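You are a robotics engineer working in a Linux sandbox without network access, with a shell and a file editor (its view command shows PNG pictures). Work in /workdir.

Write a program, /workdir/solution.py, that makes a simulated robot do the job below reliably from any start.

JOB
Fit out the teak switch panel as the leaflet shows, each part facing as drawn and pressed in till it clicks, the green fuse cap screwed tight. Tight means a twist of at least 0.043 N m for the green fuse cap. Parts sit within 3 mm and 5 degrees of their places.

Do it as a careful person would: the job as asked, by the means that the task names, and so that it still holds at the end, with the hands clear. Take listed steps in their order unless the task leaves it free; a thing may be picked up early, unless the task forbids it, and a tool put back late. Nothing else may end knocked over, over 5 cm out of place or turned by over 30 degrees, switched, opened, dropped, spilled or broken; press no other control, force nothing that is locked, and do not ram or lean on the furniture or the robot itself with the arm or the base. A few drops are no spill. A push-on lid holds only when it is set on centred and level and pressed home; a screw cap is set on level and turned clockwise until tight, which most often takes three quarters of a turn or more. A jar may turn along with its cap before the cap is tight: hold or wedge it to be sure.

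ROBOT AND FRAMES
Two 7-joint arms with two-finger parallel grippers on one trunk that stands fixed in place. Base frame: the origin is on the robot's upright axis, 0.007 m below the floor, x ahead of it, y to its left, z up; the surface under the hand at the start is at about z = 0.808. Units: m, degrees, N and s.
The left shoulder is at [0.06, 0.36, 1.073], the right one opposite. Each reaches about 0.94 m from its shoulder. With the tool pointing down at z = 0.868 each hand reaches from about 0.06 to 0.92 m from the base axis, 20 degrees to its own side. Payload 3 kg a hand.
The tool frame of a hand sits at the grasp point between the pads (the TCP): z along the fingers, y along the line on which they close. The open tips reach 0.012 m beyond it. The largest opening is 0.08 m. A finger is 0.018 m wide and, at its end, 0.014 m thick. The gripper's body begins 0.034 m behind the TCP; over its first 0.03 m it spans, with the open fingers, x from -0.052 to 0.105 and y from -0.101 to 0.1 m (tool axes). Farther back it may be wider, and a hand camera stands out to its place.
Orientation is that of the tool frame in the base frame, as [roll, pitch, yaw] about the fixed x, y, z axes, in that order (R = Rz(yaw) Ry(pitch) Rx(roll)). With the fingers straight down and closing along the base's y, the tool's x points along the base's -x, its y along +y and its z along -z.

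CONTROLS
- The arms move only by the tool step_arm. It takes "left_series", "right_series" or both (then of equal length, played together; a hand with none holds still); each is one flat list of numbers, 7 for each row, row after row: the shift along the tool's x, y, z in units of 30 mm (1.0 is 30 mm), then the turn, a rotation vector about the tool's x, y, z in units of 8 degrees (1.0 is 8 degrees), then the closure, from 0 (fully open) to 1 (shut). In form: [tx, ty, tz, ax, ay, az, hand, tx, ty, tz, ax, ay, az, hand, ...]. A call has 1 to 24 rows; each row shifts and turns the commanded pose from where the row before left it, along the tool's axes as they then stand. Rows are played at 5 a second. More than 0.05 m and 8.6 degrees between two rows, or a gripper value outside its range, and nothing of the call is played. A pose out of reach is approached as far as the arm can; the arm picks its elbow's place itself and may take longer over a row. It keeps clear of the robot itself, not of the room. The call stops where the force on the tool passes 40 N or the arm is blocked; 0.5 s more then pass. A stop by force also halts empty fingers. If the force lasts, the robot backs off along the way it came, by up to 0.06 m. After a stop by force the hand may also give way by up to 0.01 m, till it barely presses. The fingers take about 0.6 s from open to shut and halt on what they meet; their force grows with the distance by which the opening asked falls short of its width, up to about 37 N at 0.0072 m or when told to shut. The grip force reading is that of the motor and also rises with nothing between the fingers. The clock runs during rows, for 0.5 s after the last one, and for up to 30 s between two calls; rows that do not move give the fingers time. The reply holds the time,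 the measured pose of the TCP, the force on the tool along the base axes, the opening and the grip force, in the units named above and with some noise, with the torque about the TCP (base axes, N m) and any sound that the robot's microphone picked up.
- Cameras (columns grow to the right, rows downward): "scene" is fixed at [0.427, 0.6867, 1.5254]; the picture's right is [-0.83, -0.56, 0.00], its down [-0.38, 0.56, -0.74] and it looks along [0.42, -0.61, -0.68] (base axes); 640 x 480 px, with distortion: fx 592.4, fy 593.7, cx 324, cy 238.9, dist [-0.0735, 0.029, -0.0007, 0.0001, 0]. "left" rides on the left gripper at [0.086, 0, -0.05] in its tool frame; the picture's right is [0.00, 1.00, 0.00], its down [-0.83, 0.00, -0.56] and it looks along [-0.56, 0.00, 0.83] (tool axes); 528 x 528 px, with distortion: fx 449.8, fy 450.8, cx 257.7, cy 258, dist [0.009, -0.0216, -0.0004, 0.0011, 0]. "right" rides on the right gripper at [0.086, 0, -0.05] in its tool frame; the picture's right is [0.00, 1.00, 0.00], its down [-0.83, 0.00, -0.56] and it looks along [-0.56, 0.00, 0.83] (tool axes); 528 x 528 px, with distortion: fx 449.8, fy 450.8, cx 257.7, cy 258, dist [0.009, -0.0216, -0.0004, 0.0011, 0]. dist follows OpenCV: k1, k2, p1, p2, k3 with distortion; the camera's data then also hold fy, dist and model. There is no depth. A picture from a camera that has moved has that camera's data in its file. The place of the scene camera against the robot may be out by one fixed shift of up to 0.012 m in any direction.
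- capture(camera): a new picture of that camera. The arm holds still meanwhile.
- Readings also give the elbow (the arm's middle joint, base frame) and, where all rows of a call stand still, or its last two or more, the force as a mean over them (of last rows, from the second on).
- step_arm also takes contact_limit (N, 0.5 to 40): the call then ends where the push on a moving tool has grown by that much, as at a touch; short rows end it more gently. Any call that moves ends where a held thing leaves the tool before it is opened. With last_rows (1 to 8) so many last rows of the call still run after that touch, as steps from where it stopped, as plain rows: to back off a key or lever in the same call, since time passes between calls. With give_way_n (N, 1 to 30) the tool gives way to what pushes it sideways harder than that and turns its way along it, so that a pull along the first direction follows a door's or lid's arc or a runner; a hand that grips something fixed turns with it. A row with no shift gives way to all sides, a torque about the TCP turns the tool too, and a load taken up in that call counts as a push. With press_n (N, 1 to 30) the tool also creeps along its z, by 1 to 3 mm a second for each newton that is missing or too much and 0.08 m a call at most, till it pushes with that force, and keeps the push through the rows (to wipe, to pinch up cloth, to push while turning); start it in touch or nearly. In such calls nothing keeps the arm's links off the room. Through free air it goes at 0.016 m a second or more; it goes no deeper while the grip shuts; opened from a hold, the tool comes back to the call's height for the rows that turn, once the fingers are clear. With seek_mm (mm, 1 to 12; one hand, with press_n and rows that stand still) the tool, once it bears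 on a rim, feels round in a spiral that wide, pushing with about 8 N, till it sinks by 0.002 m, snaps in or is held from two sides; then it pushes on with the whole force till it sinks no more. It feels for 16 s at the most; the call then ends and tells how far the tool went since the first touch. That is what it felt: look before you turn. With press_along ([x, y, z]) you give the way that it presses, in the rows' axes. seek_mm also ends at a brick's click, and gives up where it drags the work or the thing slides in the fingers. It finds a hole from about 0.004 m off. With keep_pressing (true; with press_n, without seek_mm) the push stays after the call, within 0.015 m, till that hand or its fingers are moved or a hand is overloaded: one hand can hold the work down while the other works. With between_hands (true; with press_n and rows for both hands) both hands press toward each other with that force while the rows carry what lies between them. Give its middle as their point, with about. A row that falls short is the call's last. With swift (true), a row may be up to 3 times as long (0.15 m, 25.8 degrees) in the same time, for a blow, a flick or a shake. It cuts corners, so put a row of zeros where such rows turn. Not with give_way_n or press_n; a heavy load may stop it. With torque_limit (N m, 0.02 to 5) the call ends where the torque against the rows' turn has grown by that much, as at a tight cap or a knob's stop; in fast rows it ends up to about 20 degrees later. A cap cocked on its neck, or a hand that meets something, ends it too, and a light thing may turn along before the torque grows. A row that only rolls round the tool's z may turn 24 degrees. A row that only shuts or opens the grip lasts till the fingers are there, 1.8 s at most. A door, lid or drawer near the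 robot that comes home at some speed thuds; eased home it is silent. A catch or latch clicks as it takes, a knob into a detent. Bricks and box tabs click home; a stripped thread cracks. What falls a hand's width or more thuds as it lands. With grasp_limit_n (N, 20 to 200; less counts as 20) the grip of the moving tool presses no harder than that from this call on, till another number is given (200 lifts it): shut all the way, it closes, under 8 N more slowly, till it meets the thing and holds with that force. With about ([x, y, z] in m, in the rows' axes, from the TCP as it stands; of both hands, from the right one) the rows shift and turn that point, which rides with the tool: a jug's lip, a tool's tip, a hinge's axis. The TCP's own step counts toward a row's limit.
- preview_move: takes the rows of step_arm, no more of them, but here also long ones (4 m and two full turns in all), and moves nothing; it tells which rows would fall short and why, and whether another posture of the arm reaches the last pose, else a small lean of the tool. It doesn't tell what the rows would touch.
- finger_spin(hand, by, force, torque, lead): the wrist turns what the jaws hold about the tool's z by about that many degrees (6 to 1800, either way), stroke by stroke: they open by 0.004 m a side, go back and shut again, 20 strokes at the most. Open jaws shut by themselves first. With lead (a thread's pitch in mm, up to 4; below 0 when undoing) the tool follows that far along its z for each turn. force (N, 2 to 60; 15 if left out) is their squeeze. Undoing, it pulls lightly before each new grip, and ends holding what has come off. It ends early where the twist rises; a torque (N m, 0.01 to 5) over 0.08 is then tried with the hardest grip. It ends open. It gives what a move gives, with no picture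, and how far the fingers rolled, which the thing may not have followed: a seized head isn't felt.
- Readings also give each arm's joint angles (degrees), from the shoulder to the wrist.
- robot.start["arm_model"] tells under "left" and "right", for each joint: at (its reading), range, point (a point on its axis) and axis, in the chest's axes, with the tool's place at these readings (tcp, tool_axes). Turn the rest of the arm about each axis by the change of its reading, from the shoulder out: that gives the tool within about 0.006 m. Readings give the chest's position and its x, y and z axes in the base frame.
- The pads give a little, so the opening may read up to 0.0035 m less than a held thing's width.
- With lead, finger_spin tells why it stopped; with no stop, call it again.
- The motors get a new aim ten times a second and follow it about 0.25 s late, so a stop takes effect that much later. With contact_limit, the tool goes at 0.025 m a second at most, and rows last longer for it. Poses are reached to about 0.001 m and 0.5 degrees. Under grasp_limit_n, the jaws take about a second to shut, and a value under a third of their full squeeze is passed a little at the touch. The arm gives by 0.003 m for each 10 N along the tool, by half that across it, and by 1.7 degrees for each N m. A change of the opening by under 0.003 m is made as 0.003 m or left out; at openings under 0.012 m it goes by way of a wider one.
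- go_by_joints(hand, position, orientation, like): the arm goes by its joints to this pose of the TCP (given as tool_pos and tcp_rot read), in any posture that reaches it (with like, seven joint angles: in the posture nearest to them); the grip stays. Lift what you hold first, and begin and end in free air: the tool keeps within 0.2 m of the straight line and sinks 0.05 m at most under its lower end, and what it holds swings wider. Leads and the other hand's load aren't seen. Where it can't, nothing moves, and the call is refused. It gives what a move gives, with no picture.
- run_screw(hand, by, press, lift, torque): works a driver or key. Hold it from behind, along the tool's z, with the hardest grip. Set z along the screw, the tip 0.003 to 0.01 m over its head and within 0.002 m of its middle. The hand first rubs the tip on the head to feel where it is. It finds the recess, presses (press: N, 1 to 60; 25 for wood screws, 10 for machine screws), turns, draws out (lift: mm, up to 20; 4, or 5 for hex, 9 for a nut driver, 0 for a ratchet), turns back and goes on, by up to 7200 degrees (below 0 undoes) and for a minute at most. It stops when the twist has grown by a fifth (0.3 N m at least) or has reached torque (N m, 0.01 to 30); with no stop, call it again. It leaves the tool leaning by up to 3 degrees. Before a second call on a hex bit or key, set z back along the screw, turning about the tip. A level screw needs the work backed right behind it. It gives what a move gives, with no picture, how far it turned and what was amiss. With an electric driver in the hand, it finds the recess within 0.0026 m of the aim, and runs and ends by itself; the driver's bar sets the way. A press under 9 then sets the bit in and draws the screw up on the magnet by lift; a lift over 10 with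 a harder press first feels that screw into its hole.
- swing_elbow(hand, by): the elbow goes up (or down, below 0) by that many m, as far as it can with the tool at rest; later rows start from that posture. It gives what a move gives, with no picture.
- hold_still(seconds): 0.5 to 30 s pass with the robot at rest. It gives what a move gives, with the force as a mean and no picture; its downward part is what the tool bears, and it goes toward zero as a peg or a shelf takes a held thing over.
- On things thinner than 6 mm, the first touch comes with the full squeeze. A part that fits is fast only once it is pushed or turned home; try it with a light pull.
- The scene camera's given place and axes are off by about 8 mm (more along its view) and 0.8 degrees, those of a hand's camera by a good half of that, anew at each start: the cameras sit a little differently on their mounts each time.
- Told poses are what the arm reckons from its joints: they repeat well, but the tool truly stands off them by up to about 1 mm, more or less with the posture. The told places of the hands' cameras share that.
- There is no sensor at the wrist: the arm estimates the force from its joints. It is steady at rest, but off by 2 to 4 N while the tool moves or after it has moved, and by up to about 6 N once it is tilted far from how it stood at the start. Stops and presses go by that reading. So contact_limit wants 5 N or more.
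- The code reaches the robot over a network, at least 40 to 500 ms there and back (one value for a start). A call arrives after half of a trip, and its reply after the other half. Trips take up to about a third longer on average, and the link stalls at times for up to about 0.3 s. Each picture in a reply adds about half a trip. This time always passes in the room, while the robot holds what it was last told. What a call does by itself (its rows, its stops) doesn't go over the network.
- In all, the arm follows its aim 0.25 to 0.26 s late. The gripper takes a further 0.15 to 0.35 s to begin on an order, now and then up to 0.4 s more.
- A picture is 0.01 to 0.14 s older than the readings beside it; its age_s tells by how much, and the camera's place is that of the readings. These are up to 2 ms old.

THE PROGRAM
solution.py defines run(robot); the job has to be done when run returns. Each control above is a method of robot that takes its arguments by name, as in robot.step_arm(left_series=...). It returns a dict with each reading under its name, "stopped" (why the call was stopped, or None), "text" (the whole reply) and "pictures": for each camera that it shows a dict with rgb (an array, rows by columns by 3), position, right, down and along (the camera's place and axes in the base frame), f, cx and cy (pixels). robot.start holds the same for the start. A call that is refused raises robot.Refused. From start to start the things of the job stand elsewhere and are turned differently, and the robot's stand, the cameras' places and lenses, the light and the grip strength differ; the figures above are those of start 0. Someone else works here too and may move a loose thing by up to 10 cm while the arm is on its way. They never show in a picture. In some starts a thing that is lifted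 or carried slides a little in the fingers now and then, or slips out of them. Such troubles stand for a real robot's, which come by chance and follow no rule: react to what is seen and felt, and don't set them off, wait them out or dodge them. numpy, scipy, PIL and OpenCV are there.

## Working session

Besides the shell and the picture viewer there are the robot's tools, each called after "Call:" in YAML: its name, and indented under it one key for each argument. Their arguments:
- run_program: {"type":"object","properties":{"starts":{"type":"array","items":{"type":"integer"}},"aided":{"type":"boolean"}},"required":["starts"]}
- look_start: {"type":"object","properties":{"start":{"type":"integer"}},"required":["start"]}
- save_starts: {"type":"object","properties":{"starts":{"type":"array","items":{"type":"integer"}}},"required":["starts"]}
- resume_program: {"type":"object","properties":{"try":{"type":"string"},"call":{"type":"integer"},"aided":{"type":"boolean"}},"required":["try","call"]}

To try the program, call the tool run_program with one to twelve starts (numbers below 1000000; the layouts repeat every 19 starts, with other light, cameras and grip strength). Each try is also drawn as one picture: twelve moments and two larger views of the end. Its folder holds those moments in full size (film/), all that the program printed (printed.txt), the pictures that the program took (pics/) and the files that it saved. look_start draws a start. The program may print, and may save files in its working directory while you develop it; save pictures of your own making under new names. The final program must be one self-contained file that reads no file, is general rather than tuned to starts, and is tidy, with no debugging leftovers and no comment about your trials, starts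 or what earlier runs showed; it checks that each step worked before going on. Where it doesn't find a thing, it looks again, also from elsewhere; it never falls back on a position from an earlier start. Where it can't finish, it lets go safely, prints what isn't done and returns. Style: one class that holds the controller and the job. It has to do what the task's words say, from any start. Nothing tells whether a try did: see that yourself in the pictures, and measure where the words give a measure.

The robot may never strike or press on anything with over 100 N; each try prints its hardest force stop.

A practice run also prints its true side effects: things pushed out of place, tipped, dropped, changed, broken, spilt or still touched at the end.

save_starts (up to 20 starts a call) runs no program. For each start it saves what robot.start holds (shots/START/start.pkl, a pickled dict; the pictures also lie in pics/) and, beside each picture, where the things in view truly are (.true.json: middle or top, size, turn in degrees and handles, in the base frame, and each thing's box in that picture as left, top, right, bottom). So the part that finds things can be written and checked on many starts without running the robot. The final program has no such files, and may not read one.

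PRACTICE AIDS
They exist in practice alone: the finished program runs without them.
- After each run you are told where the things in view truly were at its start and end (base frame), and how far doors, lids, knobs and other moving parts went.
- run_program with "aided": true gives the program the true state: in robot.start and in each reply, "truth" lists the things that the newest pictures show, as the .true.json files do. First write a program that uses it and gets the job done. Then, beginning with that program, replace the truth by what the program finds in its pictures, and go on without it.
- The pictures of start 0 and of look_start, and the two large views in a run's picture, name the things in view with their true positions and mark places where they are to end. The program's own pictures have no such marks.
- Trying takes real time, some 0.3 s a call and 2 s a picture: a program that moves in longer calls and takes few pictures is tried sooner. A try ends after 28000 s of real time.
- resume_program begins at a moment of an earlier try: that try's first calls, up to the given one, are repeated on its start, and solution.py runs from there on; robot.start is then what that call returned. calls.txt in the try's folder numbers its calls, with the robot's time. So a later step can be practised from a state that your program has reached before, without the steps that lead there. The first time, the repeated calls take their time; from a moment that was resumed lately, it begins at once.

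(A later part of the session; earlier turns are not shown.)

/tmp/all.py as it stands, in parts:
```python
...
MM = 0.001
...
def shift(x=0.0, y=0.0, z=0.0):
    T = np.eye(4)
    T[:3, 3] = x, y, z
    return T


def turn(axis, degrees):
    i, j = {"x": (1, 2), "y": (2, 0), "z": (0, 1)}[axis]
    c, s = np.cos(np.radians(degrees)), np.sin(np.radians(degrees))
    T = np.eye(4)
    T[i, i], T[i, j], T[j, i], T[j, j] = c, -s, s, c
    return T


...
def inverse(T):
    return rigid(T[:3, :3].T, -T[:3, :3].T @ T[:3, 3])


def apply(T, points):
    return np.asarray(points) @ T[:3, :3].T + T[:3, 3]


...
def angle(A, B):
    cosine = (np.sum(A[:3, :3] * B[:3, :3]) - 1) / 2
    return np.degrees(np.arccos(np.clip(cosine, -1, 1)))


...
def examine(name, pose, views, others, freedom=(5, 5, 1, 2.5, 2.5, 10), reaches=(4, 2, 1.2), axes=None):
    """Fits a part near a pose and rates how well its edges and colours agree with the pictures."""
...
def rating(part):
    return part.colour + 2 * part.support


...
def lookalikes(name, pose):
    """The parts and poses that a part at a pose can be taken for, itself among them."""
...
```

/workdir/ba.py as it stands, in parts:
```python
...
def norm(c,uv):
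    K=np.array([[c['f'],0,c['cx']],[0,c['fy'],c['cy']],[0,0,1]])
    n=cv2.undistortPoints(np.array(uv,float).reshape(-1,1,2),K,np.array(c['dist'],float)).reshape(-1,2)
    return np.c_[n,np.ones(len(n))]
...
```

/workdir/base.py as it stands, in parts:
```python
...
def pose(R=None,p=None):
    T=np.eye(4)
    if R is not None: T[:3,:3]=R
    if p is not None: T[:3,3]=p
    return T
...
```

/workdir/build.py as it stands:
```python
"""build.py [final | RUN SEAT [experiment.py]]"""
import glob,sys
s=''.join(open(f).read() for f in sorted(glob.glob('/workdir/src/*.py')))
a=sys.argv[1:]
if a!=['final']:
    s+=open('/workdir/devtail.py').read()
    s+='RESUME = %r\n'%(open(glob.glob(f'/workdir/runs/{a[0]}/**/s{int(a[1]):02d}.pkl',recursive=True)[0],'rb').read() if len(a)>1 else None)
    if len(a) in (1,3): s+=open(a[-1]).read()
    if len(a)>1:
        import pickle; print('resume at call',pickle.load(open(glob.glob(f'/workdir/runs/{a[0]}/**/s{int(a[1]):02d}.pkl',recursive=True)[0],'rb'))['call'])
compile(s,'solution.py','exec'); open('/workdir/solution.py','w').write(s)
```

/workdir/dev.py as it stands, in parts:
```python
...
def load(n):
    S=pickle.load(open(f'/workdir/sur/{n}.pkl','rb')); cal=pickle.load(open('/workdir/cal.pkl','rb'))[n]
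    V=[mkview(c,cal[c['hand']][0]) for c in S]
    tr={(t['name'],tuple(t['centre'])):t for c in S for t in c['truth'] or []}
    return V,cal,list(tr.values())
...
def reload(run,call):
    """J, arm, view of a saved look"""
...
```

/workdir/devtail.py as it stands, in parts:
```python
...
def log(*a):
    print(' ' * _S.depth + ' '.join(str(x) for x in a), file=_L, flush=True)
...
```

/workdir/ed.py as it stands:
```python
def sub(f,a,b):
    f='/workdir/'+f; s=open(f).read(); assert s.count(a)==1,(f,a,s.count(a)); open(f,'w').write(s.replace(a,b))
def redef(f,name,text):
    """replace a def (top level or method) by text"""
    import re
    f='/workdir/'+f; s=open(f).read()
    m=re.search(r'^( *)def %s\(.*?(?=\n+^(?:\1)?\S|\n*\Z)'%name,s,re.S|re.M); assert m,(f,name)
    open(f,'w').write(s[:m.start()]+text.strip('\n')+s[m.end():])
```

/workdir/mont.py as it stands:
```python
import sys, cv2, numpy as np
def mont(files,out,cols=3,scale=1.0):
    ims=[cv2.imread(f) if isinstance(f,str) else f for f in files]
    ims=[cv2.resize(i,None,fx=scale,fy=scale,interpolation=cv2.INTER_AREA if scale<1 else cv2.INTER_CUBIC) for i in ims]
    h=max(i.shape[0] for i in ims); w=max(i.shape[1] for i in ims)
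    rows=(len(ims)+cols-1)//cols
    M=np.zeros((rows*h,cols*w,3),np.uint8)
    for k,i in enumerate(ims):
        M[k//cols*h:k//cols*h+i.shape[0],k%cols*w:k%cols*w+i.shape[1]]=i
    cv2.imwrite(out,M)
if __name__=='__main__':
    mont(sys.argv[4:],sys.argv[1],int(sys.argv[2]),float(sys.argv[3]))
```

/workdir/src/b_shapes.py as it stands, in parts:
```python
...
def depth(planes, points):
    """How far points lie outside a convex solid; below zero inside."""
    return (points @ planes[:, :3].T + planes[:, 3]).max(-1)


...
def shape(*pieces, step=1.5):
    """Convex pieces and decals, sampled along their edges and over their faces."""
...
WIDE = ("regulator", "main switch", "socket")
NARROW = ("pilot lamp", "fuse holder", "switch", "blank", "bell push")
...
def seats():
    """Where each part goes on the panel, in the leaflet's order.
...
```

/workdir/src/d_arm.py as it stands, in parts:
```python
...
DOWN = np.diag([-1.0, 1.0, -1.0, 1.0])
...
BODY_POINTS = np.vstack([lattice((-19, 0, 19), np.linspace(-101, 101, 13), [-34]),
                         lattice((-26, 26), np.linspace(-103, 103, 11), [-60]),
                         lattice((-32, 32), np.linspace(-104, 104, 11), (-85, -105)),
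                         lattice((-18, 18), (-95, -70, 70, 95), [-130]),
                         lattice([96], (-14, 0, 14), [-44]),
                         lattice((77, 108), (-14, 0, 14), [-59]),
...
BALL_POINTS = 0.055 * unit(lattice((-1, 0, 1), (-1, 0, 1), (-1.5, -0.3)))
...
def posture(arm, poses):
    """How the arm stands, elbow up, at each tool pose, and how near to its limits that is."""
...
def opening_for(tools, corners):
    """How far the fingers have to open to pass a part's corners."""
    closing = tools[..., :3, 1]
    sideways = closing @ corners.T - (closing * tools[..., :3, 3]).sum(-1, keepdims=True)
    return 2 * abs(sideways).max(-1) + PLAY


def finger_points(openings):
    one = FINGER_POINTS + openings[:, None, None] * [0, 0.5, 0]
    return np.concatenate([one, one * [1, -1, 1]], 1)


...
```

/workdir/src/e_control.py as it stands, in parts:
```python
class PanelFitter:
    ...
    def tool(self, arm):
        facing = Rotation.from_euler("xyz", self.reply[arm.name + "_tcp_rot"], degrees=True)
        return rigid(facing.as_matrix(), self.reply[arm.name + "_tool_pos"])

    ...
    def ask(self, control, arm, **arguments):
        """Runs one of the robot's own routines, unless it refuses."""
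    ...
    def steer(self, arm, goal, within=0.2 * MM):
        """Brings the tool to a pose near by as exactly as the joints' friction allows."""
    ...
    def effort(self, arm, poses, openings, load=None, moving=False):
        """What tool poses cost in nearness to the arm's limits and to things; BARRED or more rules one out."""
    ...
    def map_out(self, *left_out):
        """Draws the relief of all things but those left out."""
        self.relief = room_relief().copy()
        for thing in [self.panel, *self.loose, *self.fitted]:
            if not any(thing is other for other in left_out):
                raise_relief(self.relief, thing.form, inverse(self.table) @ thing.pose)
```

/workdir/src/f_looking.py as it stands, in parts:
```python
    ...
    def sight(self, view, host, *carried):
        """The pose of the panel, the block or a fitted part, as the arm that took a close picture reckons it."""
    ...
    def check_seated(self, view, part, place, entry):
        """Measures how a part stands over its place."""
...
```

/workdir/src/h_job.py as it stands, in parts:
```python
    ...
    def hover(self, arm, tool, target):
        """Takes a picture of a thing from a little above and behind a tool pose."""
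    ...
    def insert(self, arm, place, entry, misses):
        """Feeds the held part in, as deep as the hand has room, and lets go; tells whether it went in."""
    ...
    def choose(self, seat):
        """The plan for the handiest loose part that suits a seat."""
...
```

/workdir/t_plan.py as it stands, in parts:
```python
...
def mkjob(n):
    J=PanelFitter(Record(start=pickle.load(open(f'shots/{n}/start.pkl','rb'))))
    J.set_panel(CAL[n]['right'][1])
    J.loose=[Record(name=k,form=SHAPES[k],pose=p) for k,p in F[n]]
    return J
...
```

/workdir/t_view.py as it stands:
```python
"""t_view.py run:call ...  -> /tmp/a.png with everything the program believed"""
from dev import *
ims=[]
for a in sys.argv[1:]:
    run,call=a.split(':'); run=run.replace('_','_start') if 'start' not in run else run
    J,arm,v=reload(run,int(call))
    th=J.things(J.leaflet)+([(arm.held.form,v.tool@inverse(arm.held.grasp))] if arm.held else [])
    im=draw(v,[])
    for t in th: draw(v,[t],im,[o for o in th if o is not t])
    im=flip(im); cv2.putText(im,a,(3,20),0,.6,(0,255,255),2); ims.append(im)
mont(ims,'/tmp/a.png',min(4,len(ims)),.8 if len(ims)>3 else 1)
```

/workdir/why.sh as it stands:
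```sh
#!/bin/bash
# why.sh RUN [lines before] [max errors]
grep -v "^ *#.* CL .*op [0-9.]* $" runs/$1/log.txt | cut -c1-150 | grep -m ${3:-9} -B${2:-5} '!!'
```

Call:
run_program:
  starts: [7,8]

```text
start 7: the program ran to its end; ended at 1894 s after 1038 calls; force stops 0; side effects: none; picture: runs/018_start7/film.png
truly, at the start (base frame, m): pilot lamp module middle [0.629, -0.25, 0.818], turned -93.0 degrees; fuse holder module middle [0.664, -0.328, 0.818], turned 5.0 degrees; white switch module middle [0.768, 0.24, 0.818], turned 68.0 degrees; white switch module middle [0.654, 0.225, 0.818], turned 102.0 degrees; white switch module middle [0.671, 0.288, 0.818], turned -14.0 degrees; white switch module middle [0.934, 0.233, 0.818], turned 137.0 degrees; fan regulator module middle [0.771, 0.077, 0.828], turned -96.0 degrees; red main switch module middle [0.821, -0.439, 0.825], turned 103.0 degrees; grey blank module middle [0.833, 0.236, 0.818], turned -95.0 degrees; white switch module middle [0.58, -0.174, 0.818], turned 86.0 degrees; socket module middle [0.734, -0.262, 0.824], turned -87.0 degrees; white switch module middle [0.585, -0.429, 0.825], turned -88.0 degrees; blue bell push module middle [0.661, 0.098, 0.818], turned -135.0 degrees; blue cover frame middle [0.903, 0.155, 0.812], turned -6.0 degrees; blue cover frame middle [0.848, -0.362, 0.812], turned -6.0 degrees; green fuse cap middle [0.6, -0.35, 0.816], turned 175.0 degrees
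truly, at the end (base frame, m): pilot lamp module middle [0.767, -0.013, 0.849], turned -96.0 degrees; fuse holder module middle [0.765, -0.036, 0.848], turned -96.0 degrees; white switch module middle [0.675, -0.072, 0.85], turned -96.0 degrees; white switch module middle [0.755, -0.127, 0.85], turned -96.0 degrees; white switch module middle [0.758, -0.104, 0.85], turned -96.0 degrees; white switch module middle [0.668, -0.141, 0.85], turned -96.0 degrees; fan regulator module middle [0.751, -0.161, 0.852], turned -96.0 degrees; red main switch module middle [0.681, -0.015, 0.849], turned -96.0 degrees; grey blank module middle [0.678, -0.05, 0.848], turned 84.0 degrees; white switch module middle [0.76, -0.081, 0.85], turned -96.0 degrees; socket module middle [0.672, -0.107, 0.848], turned -96.0 degrees; white switch module middle [0.762, -0.058, 0.85], turned -96.0 degrees; blue bell push module middle [0.666, -0.164, 0.849], turned 84.0 degrees; blue cover frame middle [0.674, -0.084, 0.858], turned -96.0 degrees; blue cover frame middle [0.759, -0.093, 0.858], turned 84.0 degrees; green fuse cap middle [0.765, -0.036, 0.871], turned 98.0 degrees
!! pick #454 the fingers met something over the blank
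!! pick #504 the fingers met something over the blank
fitted 18 calls 1038 cpu 188

start 8: the program ran to its end; ended at 1563 s after 915 calls; force stops 0; side effects: none; picture: runs/018_start8/film.png
truly, at the start (base frame, m): pilot lamp module middle [0.682, -0.072, 0.813], turned -76.0 degrees; fuse holder module middle [0.707, -0.138, 0.806], turned 141.0 degrees; white switch module middle [0.796, 0.435, 0.806], turned 32.0 degrees; white switch module middle [0.667, 0.255, 0.806], turned -118.0 degrees; white switch module middle [0.628, 0.463, 0.806], turned 29.0 degrees; white switch module middle [0.636, 0.361, 0.806], turned -44.0 degrees; fan regulator module middle [0.737, 0.332, 0.816], turned -92.0 degrees; red main switch module middle [0.797, -0.087, 0.813], turned -111.0 degrees; grey blank module middle [0.705, 0.429, 0.806], turned 77.0 degrees; white switch module middle [0.895, -0.234, 0.806], turned -4.0 degrees; socket module middle [0.785, -0.158, 0.812], turned -84.0 degrees; white switch module middle [0.706, -0.286, 0.806], turned 2.0 degrees; blue bell push module middle [0.781, 0.263, 0.806], turned 8.0 degrees; blue cover frame middle [0.886, 0.366, 0.8], turned 5.0 degrees; blue cover frame middle [0.93, -0.152, 0.8], turned 5.0 degrees; green fuse cap middle [0.708, -0.222, 0.804], turned -29.0 degrees
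truly, at the end (base frame, m): pilot lamp module middle [0.785, 0.175, 0.837], turned -85.0 degrees; fuse holder module middle [0.787, 0.152, 0.836], turned 95.0 degrees; white switch module middle [0.793, 0.084, 0.838], turned -85.0 degrees; white switch module middle [0.686, 0.33, 0.812], turned -14.0 degrees; white switch module middle [0.789, 0.13, 0.837], turned -85.0 degrees; white switch module middle [0.791, 0.107, 0.838], turned -85.0 degrees; fan regulator module middle [0.797, 0.026, 0.841], turned -85.0 degrees; red main switch module middle [0.701, 0.157, 0.838], turned -85.0 degrees; grey blank module middle [0.704, 0.122, 0.836], turned -85.0 degrees; white switch module middle [0.795, 0.061, 0.838], turned -85.0 degrees; socket module middle [0.709, 0.065, 0.836], turned -85.0 degrees; white switch module middle [0.706, 0.099, 0.838], turned -85.0 degrees; blue bell push module middle [0.781, 0.263, 0.806], turned 8.0 degrees; blue cover frame middle [0.886, 0.366, 0.8], turned 5.0 degrees; black regulator knob middle [0.948, 0.493, 0.803], turned 121.0 degrees; scorched batten holder middle [0.611, -0.512, 0.911], turned 5.0 degrees
!! review #125 the fuse holder is no longer where it was
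!! fill #915 no switch can be taken hold of
ended: no switch can be taken hold of
fitted 11 calls 915 cpu 244
```

```bash
cd /workdir && sed -n '/== seat 13/,$p' runs/018_start7/log.txt | cut -c1-130 | grep -v "^ *#.* CL .*op [0-9.]* $" | grep -v "go_by\|swing"; ./why.sh 018_start7 3; grep -c go_by runs/018_start7/log.txt; grep -h "swing" runs/018_start[78]/log.txt | sed -n '1~12p'; grep -h "short\|REFUSED" runs/018_start[78]/log.txt
```

```text
== seat 13 cover frame #853 cpu 168
 pick #853 right cover frame [ 161.9 -258.4   -0.8] cost 2.4 w 60/69 0 > 0 final tcp [  0. -60.  17.]
  review #859 cover frame [ 0.6 -0.2 -0.4 -0.3 -0.1 -0. ] sup 0.65 col 0.90
  hold #864 [ 0.1  0.   0.   0.  -0.  -0.1] sup 1.89 op 58.9
 hold #868 [ 0.1 -0.  -0.  -0.1 -0.   0. ] sup 2.30 op 58.9
 sight panel [0.0, -0.0, -1.21, -0.03, -0.12, -0.0] sup 0.69 n 319
 insert #868 0
  steer #874 [ 752.3 -152.9  882.4] [-0.16, -0.41, 0.14, -0.01, -0.35, 0.03]
 press #877
  sight panel [0.3, 0.54, -1.13, -0.01, 0.0, -0.05] sup 0.85 n 158
  seated #880 [-0.1 -0.7  1.9 -0.2 -0.5 -0. ] sup 0.72 col 0.87
  #882  r CL [758.9 -92.5 877. ] F [ 1.1 -0.9  0.6] op 49.9 TOUCH9
  #884  r  [759.1 -92.4 876.8] F [-0.7 -1.9  7.7] op 49.9 
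  #885  r  [759.1 -92.5 876.6] F [-0.3 -1.1 11.8] op 49.9 
  #886  r  [759.2 -92.6 875.6] F [-4.6 -4.2 15.7] op 50.3 heard: snap
== seat 14 cover frame #887 cpu 173
 pick #887 left cover frame [162.  261.8  -0.2] cost 3.0 w 60/69 20 > 20 final tcp [ 0.  34.1 16.1]
  review #894 cover frame [-0.6  0.2  0.4  0.1  0.2 -0. ] sup 0.80 col 0.81
  hold #899 [ 0.   0.   0.1 -0.1  0.   0.2] sup 2.17 op 58.9
 hold #905 [-0.   0.1 -0.   0.1  0.  -0. ] sup 2.03 op 58.9
 sight panel [-0.28, -0.0, 0.58, 0.01, -0.01, -0.09] sup 0.80 n 131
 insert #905 20
  steer #911 [677.4 -49.6 882.8] [0.01, 0.1, -0.44, -0.07, 0.23, -0.07]
  #912  l CL [677.5 -48.9 878.5] F [ 0.2 -1.8 -1.6] op 58.9 TOUCH12
 MISS
 hold #917 [ 0.   0.   0.   0.1  0.  -0. ] sup 2.02 op 58.9
 sight panel [-0.28, -0.0, 0.65, 0.0, -0.01, -0.09] sup 0.83 n 150
 insert #917 20
  steer #923 [677.4 -49.6 882.9] [-0.12, -0.05, 0.16, -0.32, -0.26, -0.06]
 press #926
  sight panel [-0.4, 0.38, 0.26, -0.0, 0.01, -0.11] sup 0.88 n 110
  seated #929 [-0.  -0.1  1.  -0.2 -1.3 -0. ] sup 0.68 col 0.67
  #931  l CL [673.7 -86.4 878.9] F [ 0.   0.7 -2.7] op 49.9 TOUCH9
  #934  l  [674.  -86.5 878.6] F [-3.8  3.4 10.8] op 50.3 
  #935  l  [673.7 -86.2 877.6] F [-3.8  3.2 17.1] op 50.3 heard: snap
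== seat 15 socket guard #936 cpu 175
 pick #936 right socket guard [ 206.8 -261.7    7.4] cost 2.4 w 11/31 41 > 40 final tcp [ 0.   3.2 17.9]
  review #942 socket guard [ 0.1 -0.   0.1  0.4  1.4  0.6] sup 0.61 col 0.87
  hold #947 [ 0.3 -0.1  0.5  0.   0.  -0. ] sup 1.97 op 11.3
 hold #951 [-0.  -0.1 -0.   0.  -0.  -0. ] sup 1.99 op 11.3
  sight panel [-0.13, 0.1, 0.07, -0.0, 0.0, -0.07] sup 0.87 n 98
 sight socket [-0.3, 0.2, 0.09, -0.02, 0.0, -0.06] sup 0.95 n 96
 insert #951 40
  steer #957 [ 665.5 -110.1  893.4] [-0.45, 0.17, 0.27, 0.1, 0.06, 0.07]
 press #960
  sight panel [0.19, 0.06, -0.37, 0.06, 0.05, -0.08] sup 0.74 n 230
  seated #963 [ 0.  -0.8  0.8  2.   0.2  1.5] sup 0.48 col 0.85
  #965  r CL [ 666.9 -106.2  893.7] F [-0.5 -1.5  1.8] op 0.0 TOUCH8
  #967  r  [ 666.7 -106.8  893.8] F [-1.6 -1.2  8.1] op 0.0 
  #968  r  [ 667.  -106.5  893.6] F [-5.9 -3.  16.2] op 0.0 
  #969  r  [ 666.6 -106.6  892.6] F [-7.7 -3.1 19.7] op 0.0 heard: snap
== seat 16 knob #970 cpu 178
 pick #970 right knob [-83.  243.9   0.8] cost 1.8 w 26/35 2 > 0 final tcp [ 0.   0.  15.8]
  review #975 knob [ 0.5  0.1 -1.6 -0.3 -0.9  0.3] sup 0.45 col 0.75
  hold #980 [ 0.3  0.3  0.5 -0.   0.   0. ] sup 1.98 op 24.6
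 hold #983 [-0.1 -0.  -0.  -0.   0.   0. ] sup 2.07 op 24.6
  sight panel [-0.35, -0.11, -0.23, 0.02, 0.01, -0.05] sup 0.78 n 139
 sight regulator [-0.22, 0.0, -0.66, 0.07, -0.03, -0.0] sup 0.65 n 175
 insert #983 0
  steer #989 [ 751.4 -162.1  891. ] [-0.1, -0.52, 0.03, 0.18, 0.05, -0.13]
 press #992
  sight panel [0.09, 0.05, -1.06, -0.02, 0.01, -0.05] sup 0.76 n 200
  seated #996 [-0.4  0.1  0.6 -2.   0.7  0.7] sup 0.66 col 0.86
  #998  r CL [ 752.1 -161.   893.9] F [-0.4 -0.5  0.4] op 0.0 TOUCH9
  #1000  r  [ 752.3 -161.   893.8] F [-2.4 -0.5  7.3] op 0.0 
  #1001  r  [ 752.3 -161.   893.7] F [-3.4 -0.2 12.1] op 0.0 
  #1002  r  [ 752.3 -160.8  893.6] F [-5.2 -0.6 16.9] op 0.0 
  #1003  r  [ 752.1 -160.9  892.6] F [-7.9 -1.6 20.9] op 0.0 heard: snap
== seat 17 fuse cap #1004 cpu 179
 pick #1004 left fuse cap [ -80.9 -272.9    7.8] cost 9.3 w 18/32 40v > 50 final tcp [ 0.   7.4 14.2]
  review #1011 fuse cap [ 1.4  0.6  0.7 -0.  -0.4  0.8] sup 0.78 col 0.67
  SLID #1016 [ 1.4  0.2 -1.5 -0.1 -1.1  0.1] sup 2.39 op 16.4
 SLID #1021 [-0.9 -0.   0.5  0.1 -0.1  0.1] sup 2.26 op 16.4
 SLID #1026 [-1.2 -0.   1.3 -0.1  0.5 -0.1] sup 2.18 op 16.4
 hold #1029 [ 0.  0.  0. -0.  0. -0.] sup 2.11 op 16.4
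  sight panel [-0.11, -0.0, -0.02, 0.0, 0.0, -0.05] sup 0.85 n 63
 sight fuse holder [0.51, 0.04, 0.04, 0.0, 0.0, -0.03] sup 0.95 n 39
 insert #1029 51
  steer #1035 [763.7 -27.6 889.2] [0.49, -0.04, 0.8, 0.18, -0.18, 0.4]
  #448 go_by_joints r [-10.   0. -16. 115.   0.  65.  -1.] [-10.   0. -16. 115.   0.  65.  -1.] moved 0.4 
  review #451 blank [ 0.4 -0.7  0.2 -1.3  0.3 -0.3] sup 0.82 col 0.94
  #453  l CL [833.6 252.1 834.9] F [-1.8 -1.  -1.7] op 53.8 TOUCH11
 !! pick #454 the fingers met something over the blank
--
  #497 go_by_joints r [  0.   0. -26. 115.   0.  65.  -1.] [  0.   0. -26. 115.   0.  65.  -1.] moved 0.7 
  review #501 blank [ 0.4 -0.7  0.2 -1.6  0.2 -0.1] sup 0.82 col 0.90
  #503  l CL [833.7 252.5 835. ] F [ 0.8  0.1 -0.7] op 53.8 TOUCH11
 !! pick #504 the fingers met something over the blank
18
#20 swing_elbow r [ -10.   16.   30.  122.  -18.   14. -140.] [ -10.   16.   30.  122.  -18.   14. -140.] moved 0.1 
  #701 swing_elbow l [ -14.   24.   28.  103.  -29.   26. -145.] [   6.   21.    6.  104.  -11.   23. -156.] moved 0.6 
  #251 swing_elbow l [ 33.  37. -28.  99.   2.  61. -48.] [ 26.  36. -20.  99.  -4.  61. -45.] moved 0.5 
  #900 swing_elbow l [ 16.  18. -26. 110.  13.  42. -82.] [ 16.  18. -26. 110.  13.  42. -82.] moved 0.0 
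```

```bash
cd /workdir && grep "survey" runs/018_start8/log.txt | cut -c1-520; sed -n '/== seat 11/,$p' runs/018_start8/log.txt | grep -v "go_by\|swing" | cut -c1-130 | head
```

```text
survey: missing {} cover fr 162,262 1.0; cover fr 162,-258 1.0; regulato 11,240 1.0; knob 235,383 1.0; blank -15,334 0.1; bell pus 44,168 0.1; switch -64,173 0.1; switch -90,378 0.1; switch -91,280 0.1; socket g -123,-216 1.0; switch 75,336 0.1; fuse hol -55,-229 0.1; switch -77,-372 0.1; fuse cap -69,-306 -0.0; pilot la -78,-158 1.0; socket 16,-252 1.0; block 3,-335 1.0; switch 116,-336 0.1; main swi 35,-182 1.0
 survey: missing {} cover fr 162,262 1.0; cover fr 162,-258 1.0; fuse hol -51,-164 0.1; blank -15,334 0.1; knob 234,383 1.0; regulato 10,240 1.0; switch -90,378 0.1; switch -64,173 0.1; switch -77,-372 0.1; bell pus 44,168 0.1; socket g -123,-216 1.0; switch 74,336 0.1; switch -91,281 0.1; fuse cap -69,-306 -0.0; block 3,-335 1.0; switch 116,-336 0.1; socket 17,-252 1.0; main swi 35,-182 1.0
 survey: missing {'switch': 1} cover fr 162,262 1.0; cover fr 162,-258 1.0; regulato 13,241 1.0; blank -15,334 0.1; knob 234,383 1.0; switch -77,-372 0.1; bell pus 44,168 0.1; switch 74,336 0.1; socket g -123,-216 1.0; fuse cap -69,-306 -0.0; socket 16,-252 1.0; block 3,-335 1.0; blank -40,242 -1.0; switch 116,-336 0.1; main swi 35,-182 1.0
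 survey: missing {'switch': 1} cover fr 162,262 1.0; cover fr 162,-258 1.0; regulato -8,182 0.1; blank -15,334 0.1; knob 234,383 1.0; switch -77,-373 0.1; socket g -123,-216 1.0; fuse cap -69,-306 -0.0; bell pus 44,168 0.1; blank -41,242 -1.0; socket 17,-252 1.0; block 3,-335 1.0; main swi 35,-182 1.0
 survey: missing {'switch': 1} cover fr 162,-258 1.0; cover fr 162,262 1.0; knob 235,383 1.0; bell pus 44,168 0.1; socket g -123,-216 1.0; fuse cap -69,-306 -0.0; block 3,-335 1.0; blank -40,242 -1.0
 survey: missing {'switch': 1} cover fr 162,262 1.0; cover fr 162,-258 1.0; knob 235,383 1.0; bell pus 44,168 0.1; socket g -123,-216 1.0; fuse cap -69,-306 -0.0; block 3,-335 1.0; blank -40,242 -1.0
 survey: missing {'switch': 1} cover fr 162,262 1.0; cover fr 162,-258 1.0; knob 235,384 1.0; bell pus 44,168 0.1; socket g -123,-216 1.0; fuse cap -68,-306 -0.0; block 3,-335 1.0; blank -40,242 -1.0
== seat 11 switch #784 cpu 203
 survey: missing {'switch': 1} cover fr 162,-258 1.0; cover fr 162,262 1.0; knob 235,383 1.0; bell pus 44,168 0.1; socket g -123,-
 survey: missing {'switch': 1} cover fr 162,262 1.0; cover fr 162,-258 1.0; knob 235,383 1.0; bell pus 44,168 0.1; socket g -123,-
 survey: missing {'switch': 1} cover fr 162,262 1.0; cover fr 162,-258 1.0; knob 235,384 1.0; bell pus 44,168 0.1; socket g -123,-
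!! fill #915 no switch can be taken hold of
```

```bash
cd /workdir && cat > x_screw.py <<'EOF'
def experiment(J):
    part=J.fitted.pop(); seat=J.seats[-1]; J.loose.append(part)
    place=J.panel.pose@seat.place
    tips=np.array([shift(z=16*MM)@turn('z',yaw)@DOWN for yaw in range(0,360,15)])
    J.map_out(part)
    costs=[J.effort(arm,place@tips,np.full(len(tips),.03))+abs(posture(arm,place@tips).spin-45)/100 for arm in J.arms]
    a,t=np.unravel_index(np.argmin(costs),np.shape(costs)); arm,tip=J.arms[a],tips[t]
    view=J.hover(arm,place@tip,part)
    place=J.sight(view,J.panel)@seat.place
    J.check_seated(view,part,place,seat.entry)
    arm.opening=.03
    J.steer(arm,shift(z=part.pose[2,3]-place[2,3])@place@tip)
    for k in range(3):
        J.ask('finger_spin',arm,by=540,force=15,torque=0.06,lead=1)
        log(J.reply[arm.name+'_torque'],J.reply[arm.name+'_joint angles'])
        here=arm.aim
        J.check_seated(J.hover(arm,place@tip,part),part,place,seat.entry)
        arm.opening=.03
        J.steer(arm,shift(z=part.pose[2,3]-place[2,3])@place@tip)
EOF
sed -i "s/\[:260\])/[:400])/" devtail.py; python build.py 018_start7 99 x_screw.py
```

```text
resume at call 1038
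```

Call:
resume_program:
  try: "018_start7"
  call: 1038

```text
start 7: the program ran to its end; ended at 2032 s after 44 calls; force stops 0; side effects: sb switch6 is still touched; picture: runs/019_start7/film.png
truly, at the start (base frame, m): pilot lamp module middle [0.629, -0.25, 0.818], turned -93.0 degrees; fuse holder module middle [0.664, -0.328, 0.818], turned 5.0 degrees; white switch module middle [0.768, 0.24, 0.818], turned 68.0 degrees; white switch module middle [0.654, 0.225, 0.818], turned 102.0 degrees; white switch module middle [0.671, 0.288, 0.818], turned -14.0 degrees; white switch module middle [0.934, 0.233, 0.818], turned 137.0 degrees; fan regulator module middle [0.771, 0.077, 0.828], turned -96.0 degrees; red main switch module middle [0.821, -0.439, 0.825], turned 103.0 degrees; grey blank module middle [0.833, 0.236, 0.818], turned -95.0 degrees; white switch module middle [0.58, -0.174, 0.818], turned 86.0 degrees; socket module middle [0.734, -0.262, 0.824], turned -87.0 degrees; white switch module middle [0.585, -0.429, 0.825], turned -88.0 degrees; blue bell push module middle [0.661, 0.098, 0.818], turned -135.0 degrees; blue cover frame middle [0.903, 0.155, 0.812], turned -6.0 degrees; blue cover frame middle [0.848, -0.362, 0.812], turned -6.0 degrees; green fuse cap middle [0.6, -0.35, 0.816], turned 175.0 degrees
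truly, at the end (base frame, m): pilot lamp module middle [0.767, -0.013, 0.849], turned -96.0 degrees; fuse holder module middle [0.765, -0.036, 0.848], turned -96.0 degrees; white switch module middle [0.675, -0.073, 0.85], turned -96.0 degrees; white switch module middle [0.755, -0.127, 0.85], turned -97.0 degrees; white switch module middle [0.758, -0.104, 0.85], turned -96.0 degrees; white switch module middle [0.668, -0.141, 0.85], turned -96.0 degrees; fan regulator module middle [0.751, -0.161, 0.852], turned -96.0 degrees; red main switch module middle [0.681, -0.015, 0.849], turned -96.0 degrees; grey blank module middle [0.678, -0.05, 0.848], turned 84.0 degrees; white switch module middle [0.76, -0.081, 0.85], turned -96.0 degrees; socket module middle [0.672, -0.107, 0.848], turned -96.0 degrees; white switch module middle [0.762, -0.058, 0.849], turned -95.0 degrees; blue bell push module middle [0.666, -0.164, 0.849], turned 84.0 degrees; blue cover frame middle [0.674, -0.084, 0.858], turned -96.0 degrees; blue cover frame middle [0.759, -0.093, 0.858], turned 84.0 degrees; green fuse cap middle [0.765, -0.036, 0.869], turned -78.0 degrees
fitted 17 calls 1082 cpu 2
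```

```bash
cd /workdir && cat runs/$(ls runs | tail -1)/log.txt; python mont.py /tmp/a.png 4 0.55 runs/$(ls runs | tail -1)/o*seated.jpg
```

```text
#1041 go_by_joints l [ -5.   1. -20. 114.   0.  65.  -1.] [ -5.   0. -20. 115.   0.  65.  -1.] moved 5.6 
sight panel [0.76, -0.66, 0.14, -0.01, -0.01, -0.04] sup 0.84 n 81
seated #1046 [0.5 0.6 1.7 0.3 1.1 0.2] sup 0.73 col 0.73
steer #1052 [765.1 -36.5 881.9] [0.1, -0.64, -0.18, 0.01, -0.0, 0.12]
#1053 finger_spin r {'hand': 'right', 'by': 540, 'force': 15, 'torque': 0.06, 'lead': 1} [764.6 -35.8 880.4] F [ 0.9 -0.2 -0.2] op 28.1 fingers rolled: 511.0 strokes: 6 stopped: the twist at the wrist rose to the torque asked for
[-0.07, 0.12, -0.33] [17.2, 56.0, 12.7, 61.1, -12.6, 63.9, -52.3]
seated #1056 [ 0.3  0.9 -0.7 -0.9  0.4 -0.3] sup 0.68 col 0.69
steer #1062 [765.1 -36.5 879.5] [0.1, -0.14, 0.23, 0.1, 0.11, -0.18]
#1063 finger_spin r {'hand': 'right', 'by': 540, 'force': 15, 'torque': 0.06, 'lead': 1} [764.6 -36.3 879.9] F [ 0.5 -1.3 -0.9] op 28.1 fingers rolled: 2.0 strokes: 2 stopped: the twist at the wrist rose to the torque asked for
[0.15, -0.08, -0.23] [24.1, 55.6, 1.0, 60.7, -1.0, 63.9, 20.6]
seated #1066 [ 0.7  0.1 -0.7  0.5  1.4  0.3] sup 0.67 col 0.72
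steer #1072 [765.1 -36.5 879.5] [0.5, -0.04, 0.28, 0.42, -0.04, 0.02]
#1073 finger_spin r {'hand': 'right', 'by': 540, 'force': 15, 'torque': 0.06, 'lead': 1} [765.1 -35.9 879.9] F [ 0.1 -0.2 -0.1] op 28.1 fingers rolled: 2.0 strokes: 2 stopped: the twist at the wrist rose to the torque asked for
[0.0, -0.03, -0.28] [23.9, 55.5, 1.4, 60.9, -1.1, 63.5, 19.3]
seated #1076 [ 0.5  0.9 -0.9 -0.2  1.1  0. ] sup 0.70 col 0.72
steer #1082 [765.1 -36.5 879.4] [-0.1, 0.16, 0.24, -0.09, -0.02, -0.18]
```

```bash
cd /workdir
grep -v "go_by\|swing" runs/018_start8/log.txt | grep -B4 "left the tool\|SLID" | grep -v " CL \|review\|^--" | cut -c1-135
```

```text
== seat 0 pilot lamp #81 cpu 36
 pick #81 left pilot lamp [ -78.5 -157.6   21.4] cost 0.1 w 45/54 0 > 0 final tcp [0.  0.  8.7]
  SLID #93 [-0.1 -0.1  0.1  0.1  1.7  0.1] sup 2.11 op 44.4
 pick #169 right fuse holder [ -51.2 -163.9   11. ] cost 7.3 w 45/54 3 > 5 [ -78.2 -255.8   11. ] tcp [0.  8.9 7.1]
  hold #181 [-0.1  0.1 -0.2 -0.1 -0.1 -0. ] sup 1.97 op 44.4
 SLID #184 [ 0.5 -0.1 -0.3 -0.  -0.4  0.2] sup 2.29 op 44.4
== seat 2 switch #227 cpu 75
 pick #227 left switch [-90.5 377.7  11.1] cost 6.5 w 45/54 50 > 35v [-89.3 342.8  22. ] tcp [ -0.  -10.4   8.2]
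  SLID #238 [-1.8  0.3  2.   0.5  0.8 -0.4] sup 2.30 op 44.4
 SLID #242 [ 2.9 -0.3 -1.7  0.2 -3.7 -0. ] sup 2.48 op 44.4
 pick #248 left switch [-53.7 228.5  23. ] cost 0.8 w 45/54 20 > 20 final tcp [-0.  -2.3  9.4]
  hold #257 [-0.2 -0.1 -0.3 -0.   0.1  0. ] sup 1.88 op 44.4
 SLID #261 [-0.3  0.   0.  -0.   1.2  0.1] sup 2.05 op 44.4
 pick #351 left switch [-64.  172.6  11.2] cost 6.3 w 45/54 14v > 70 [-89.3 342.8  22. ] tcp [ -0.  -16.7   7.8]
  hold #359 [-0.1  0.1 -0.1  0.   0.  -0.1] sup 2.35 op 44.1
 #361  l  [668.7 268.4 881.4] F [ 0.7 -1.6  0.5] op 19.6 stopped in row 5 (left hand): the held thing left the tool; the commanded pose
== seat 5 switch #460 cpu 140
 pick #460 right switch [ 116.3 -336.    10.5] cost 6.5 w 45/54 29v > 55 final tcp [ -0.  -13.8  10.9]
  SLID #471 [ 0.3 -0.  -1.4 -0.3 -0.2  0.3] sup 2.36 op 44.1
 pick #500 left regulator [ 12.7 241.   22.1] cost 1.4 w 45/54 10 > 10 final tcp [-5.1 -0.  14. ]
  hold #512 [-0.3 -0.1 -0.3  0.   0.  -0.1] sup 1.92 op 44.4
 #514  l  [739.8 300.2 920.7] F [-0.5  0.3 -0.4] op 34.7 stopped in row 6 (left hand): the held thing left the tool; the commanded pose
 pick #648 left blank [-15.2 334.2  11.2] cost 5.7 w 45/54 5 > 5 [ -0.5 323.5  11. ] tcp [0.  8.3 5.5]
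  hold #656 [-0.5 -0.1 -0.7  0.1  0.  -0.1] sup 2.31 op 44.4
 SLID #659 [-0.4 -0.   0.1  0.3  1.6 -0.1] sup 2.34 op 44.4
 pick #665 left blank [  0.3 324.1  10.9] cost 2.1 w 45/54 35v > 50 final tcp [ 0.   7.1 11.4]
  SLID #674 [ 0.4 -0.1 -0.9 -0.  -0.9  0. ] sup 2.62 op 44.1
```

```bash
cd /workdir && grep "pick .*blank" runs/018_start7/log.txt; cat > t_clear.py <<'EOF'
"""t_clear.py run call: what is nearest to the hand at the planned pick"""
from dev import *
J,arm,v=reload(sys.argv[1],int(sys.argv[2])); seat=J.seats[len(J.fitted)]
plan=J.choose(seat); T=plan.pick; print(plan.cost,plan.arm.name,T[:3,3]/MM,(inverse(J.table)@T).round(3))
st=posture(arm,T[None]); print(st.leeway.T)
op=opening_for(T,apply(plan.part.pose,plan.part.form.corners))
for nm,P in (('finger',finger_points(np.array([op]))[0]),('body',BODY_POINTS),('wrist',apply(inverse(T),np.vstack([st.wrist+k*st.hinge+BALL_POINTS for k in (-.05,0,.05)])))):
    W=apply(T,P); r=[(W[:,2].min()-J.table[2,3],'table',P[W[:,2].argmin()])]
    for t in [J.panel,J.leaflet,*J.loose,*J.fitted]:
        if t is plan.part: continue
        d=np.min([depth(h,apply(inverse(t.pose),W)) for h in t.form.hulls],0); r.append((d.min(),getattr(t,'name','leaflet'),P[d.argmin()]))
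    print(nm,[(round(a/MM,1),b,(c/MM).round().tolist()) for a,b,c in sorted(r,key=lambda x:x[0])[:2]])
EOF
python t_clear.py 018_start7 451; python t_view.py 018_7:451
```

```text
 pick #445 left blank [ 82.9 340.5  10.9] cost 4.0 w 45/54 29v > 55 final tcp [ 0.   9.8 12.3]
 !! pick #454 the fingers met something over the blank
 pick #495 left blank [ 82.8 340.5  11.1] cost 4.0 w 45/54 29v > 55 final tcp [ 0.   9.8 12.3]
 !! pick #504 the fingers met something over the blank
 pick #547 left blank [ 82.8 340.5  11.2] cost 4.0 w 45/54 29v > 55 final tcp [ 0.   9.8 12.3]
4.039427162855601 left [833.74  252.559 829.299] [[-0.014  1.     0.008  0.083]
 [ 0.875  0.016 -0.484  0.352]
 [-0.484  0.001 -0.875  0.022]
 [ 0.     0.     0.     1.   ]]
[[0.611 2.737 2.365 3.183]]
finger [(np.float64(1.8), 'switch', [-9.0, -41.0, 9.0]), (np.float64(8.0), 'table', [7.0, -37.0, 12.0])]
body [(np.float64(13.9), 'table', [96.0, -14.0, -44.0]), (np.float64(24.9), 'switch', [19.0, 101.0, -34.0])]
wrist [(np.float64(126.1), 'switch', [48.0, -99.0, -159.0]), (np.float64(137.7), 'table', [48.0, -99.0, -159.0])]
```

View /tmp/a.png

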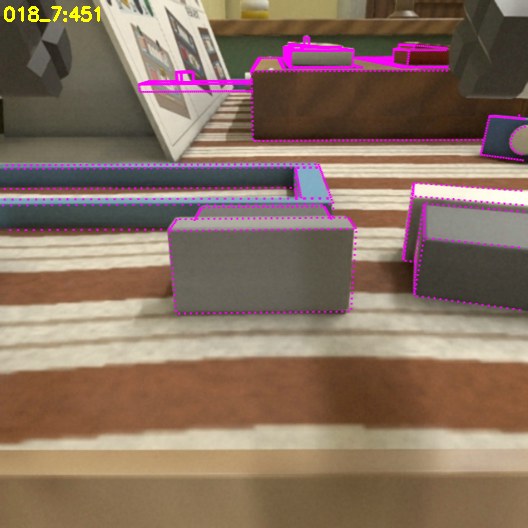

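```bash
cd /workdir && cat > t_x.py <<'EOF'
from dev import *
import re,collections
R=collections.defaultdict(list)
for run in ('018_start7','018_start8','016_start3','016_start12'):
  L=open(f'runs/{run}/log.txt').read()
  for m in re.finditer(r'hold #(\d+).*\n *(\w+)',L):
    J,arm,v=reload(run,int(m[1])); p=arm.held
    if p.name not in NARROW+WIDE or m[2]!='sight': continue
    pose=v.tool@inverse(p.grasp)
    o=[(n,round(angle(q,pose)),examine(n,q,[v],(),(.5,.5,.5,.5,.5,.5),(1,))) for n,q in lookalikes(p.name,pose)]
    me=[e for n,a,e in o if n==p.name and a==0][0]
    for n,a,e in o:
        if e is not me: R[p.name,n if n!=p.name else 'turned'].append(rating(me)-rating(e))
for k in sorted(R):
    if min(R[k])<.45: print(k,len(R[k]),np.percentile(R[k],[0,25,50,100]).round(2))
EOF
python t_x.py; python - <<'EOF'
import sys; sys.path.insert(0,'/workdir')
from dev import *
F=pickle.load(open('found2.pkl','rb'))
print(type(F),type(F[0]))
EOF
sed -n 1,25p t_plan.py
```

```text
('fuse holder', 'blank') 5 [0.3  0.62 1.38 1.72]
('pilot lamp', 'blank') 2 [0.39 0.55 0.7  1.01]
('regulator', 'turned') 3 [0.37 0.43 0.49 0.5 ]
('switch', 'blank') 5 [0.07 0.19 0.3  0.58]
<class 'dict'> <class 'list'>
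from dev import *
F=pickle.load(open('found2.pkl','rb')); R=pickle.load(open('refined.pkl','rb')); CAL=pickle.load(open('cal.pkl','rb'))
def mkjob(n):
    J=PanelFitter(Record(start=pickle.load(open(f'shots/{n}/start.pkl','rb'))))
    J.set_panel(CAL[n]['right'][1])
    J.loose=[Record(name=k,form=SHAPES[k],pose=p) for k,p in F[n]]
    return J
def tl(T): return '%.0f%s'%(between(T[:3,2],np.array([0,0,-1])),'v' if T[2,0]<-.1 else '')
def go(n):
    J=mkjob(n); t=time.time(); o=[]
    for seat in J.seats:
        C=[p for p in J.loose if p.name==seat.name]
        if not C: o.append('NO '+seat.name); continue
        goal=J.panel.pose@seat.place
        C.sort(key=lambda p:p.pose[0,3]); r=None
        for p in C:
            q=J.plan(p,seat)
            if r is None or q.cost<r.cost: r=q
            if r.cost<8: break
        p=r.part; p0=p.pose; s=f'{seat.name[:6]} {r.cost:.0f}'+('!!!' if r.cost>14 else '')
        for k in range(4):
            if r.cost>100: break
            s+=f' {r.arm.name[0]}{r.width*1000:.0f}/{opening_for(r.pick,apply(p.pose,p.form.corners))*1000:.0f}:{tl(r.pick)}>{tl(r.place@r.grasp)}'
            if r.final: break
            p.pose=r.place; r=J.plan(p,seat)
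```

```bash
cd /workdir && sed -i 's/set_panel/set_room/' t_plan.py && tail -5 t_plan.py && cat > t_x.py <<'EOF'
exec(open('t_plan.py').read().split('def go')[0])
for n in range(19):
    J=mkjob(n)
    for p in J.loose:
        c=apply(p.pose,p.form.middle); d=min(np.linalg.norm(c-a.shoulder) for a in J.arms)
        if d>.885 or (n==11 and p.name=='socket guard'): print(n,p.name,'%.3f'%d,(apply(inverse(J.table),c)/MM).round(),(inverse(J.table)@p.pose)[:3,2].round(2),(inverse(J.table)@p.pose)[:3,1].round(2))
J=mkjob(0); a=J.arms[0]; print(apply(inverse(J.table),a.shoulder))
EOF
python t_x.py; cat t_map.py | head -20
```

```text
    return f'{n} {time.time()-t:.0f}s: '+' | '.join(o)
if __name__=='__main__':
    from multiprocessing import Pool
    cv2.setNumThreads(1); ns=list(map(int,sys.argv[1:])) or range(19)
    print('\n'.join(Pool(2).map(go,ns,1)))
0 cover frame 0.898 [ 162. -258.    5.] [ 0. -0.  1.] [-1. -0.  0.]
0 cover frame 0.892 [162. 262.   5.] [-0.  0.  1.] [-1.  0. -0.]
0 bell push 0.890 [164. 343.  10.] [0.87 0.48 0.1 ] [ 0.08  0.05 -1.  ]
0 socket guard 0.924 [ 191. -258.   12.] [-0.03 -0.01  1.  ] [-0.02  1.    0.01]
0 fuse cap 0.954 [ 229. -321.    9.] [-0.36 -0.93 -0.05] [ 0.56 -0.25  0.79]
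3 cover frame 0.902 [165. 286.   4.] [ 0. -0.  1.] [-0.99 -0.12  0.  ]
3 switch 0.909 [182. 370.  10.] [-0.99 -0.04  0.1 ] [-0.1  -0.   -0.99]
4 cover frame 0.911 [168. 263.   4.] [ 0. -0.  1.] [-1.    0.04  0.  ]
4 switch 0.944 [208. 375.  10.] [-0.23 -0.97  0.11] [-0.02 -0.11 -0.99]
5 cover frame 0.899 [163. 261.   5.] [ 0. -0.  1.] [-1.  0.  0.]
5 cover frame 0.896 [ 161. -258.    5.] [ 0.   -0.01  1.  ] [-1.  0.  0.]
6 cover frame 0.887 [ 161. -258.    5.] [-0.   -0.01  1.  ] [-1.  0. -0.]
6 cover frame 0.900 [163. 274.   5.] [-0. -0.  1.] [-0.98 -0.19 -0.  ]
6 fuse holder 0.932 [ 209. -353.   10.] [0.18 0.98 0.13] [ 0.03  0.12 -0.99]
7 cover frame 0.906 [162. 262.   5.] [0. 0. 1.] [-1.  0.  0.]
7 switch 0.919 [184. 343.  10.] [ 0.79 -0.6   0.09] [ 0.08 -0.05 -1.  ]
8 cover frame 0.936 [ 162. -258.    5.] [ 0. -0.  1.] [-1.  0.  0.]
8 knob 0.939 [235. 383.   7.] [ 0.01 -0.    1.  ] [-0.  1.  0.]
8 switch 0.886 [ 120. -337.   11.] [-0.98  0.15  0.1 ] [-0.1   0.02 -1.  ]
9 cover frame 0.903 [ 164. -258.    5.] [ 0. -0.  1.] [-1. -0.  0.]
10 cover frame 0.910 [164. 276.   4.] [ 0. -0.  1.] [-1.   -0.02  0.  ]
10 socket guard 0.935 [ 228. -337.   11.] [-0.01 -0.01  1.  ] [-1.    0.09 -0.01]
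11 cover frame 0.904 [163. 261.   4.] [0. 0. 1.] [-1.  0.  0.]
11 socket guard 0.848 [ 128. -253.   10.] [ 0.89  0.19 -0.42] [-0.21  0.98 -0.  ]
12 cover frame 0.901 [165. 280.   5.] [-0.  0.  1.] [-1.   -0.08 -0.  ]
13 cover frame 0.899 [146. 266.   4.] [ 0. -0.  1.] [-1.   -0.01  0.  ]
13 switch 0.914 [172. 341.  10.] [ 0.53 -0.84  0.09] [ 0.05 -0.08 -1.  ]
14 cover frame 0.895 [162. 262.   5.] [0. 0. 1.] [-1.  0.  0.]
14 blank 0.933 [209. 344.  11.] [-0.99  0.07  0.09] [-0.09  0.   -1.  ]
15 fuse holder 0.903 [ 221. -332.   10.] [-0.67  0.74  0.11] [-0.07  0.08 -0.99]
15 switch 0.913 [212. 339.  11.] [-0.65 -0.76  0.1 ] [-0.07 -0.07 -1.  ]
16 switch 0.893 [195. 353.  11.] [-0.57 -0.82  0.11] [-0.06 -0.09 -0.99]
17 knob 0.914 [195. 347.   8.] [ 0.03 -0.    1.  ] [-0.05 -1.   -0.  ]
18 cover frame 0.892 [166. 280.   4.] [0. 0. 1.] [-1.   -0.01  0.  ]
18 cover frame 0.885 [ 161. -258.    4.] [ 0.   -0.01  1.  ] [-1.  0.  0.]
18 fuse cap 0.888 [ 171. -321.    8.] [-0.09 -1.    0.01] [ 0.62 -0.05  0.78]
[-0.686 -0.397  0.266]
from dev import *
ims=[]
for n in map(int,sys.argv[1:]):
    V,cal,tr=load(n); G,fixed=room(cal['right'][1])
    im=ortho(V,G,0.012); cv2.putText(im,str(n),(5,20),0,.7,(0,255,255),2); ims.append(im)
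rows=[np.hstack(ims[i:i+2]) for i in range(0,len(ims),2)]
cv2.imwrite('v/map.png',np.vstack(rows))
```

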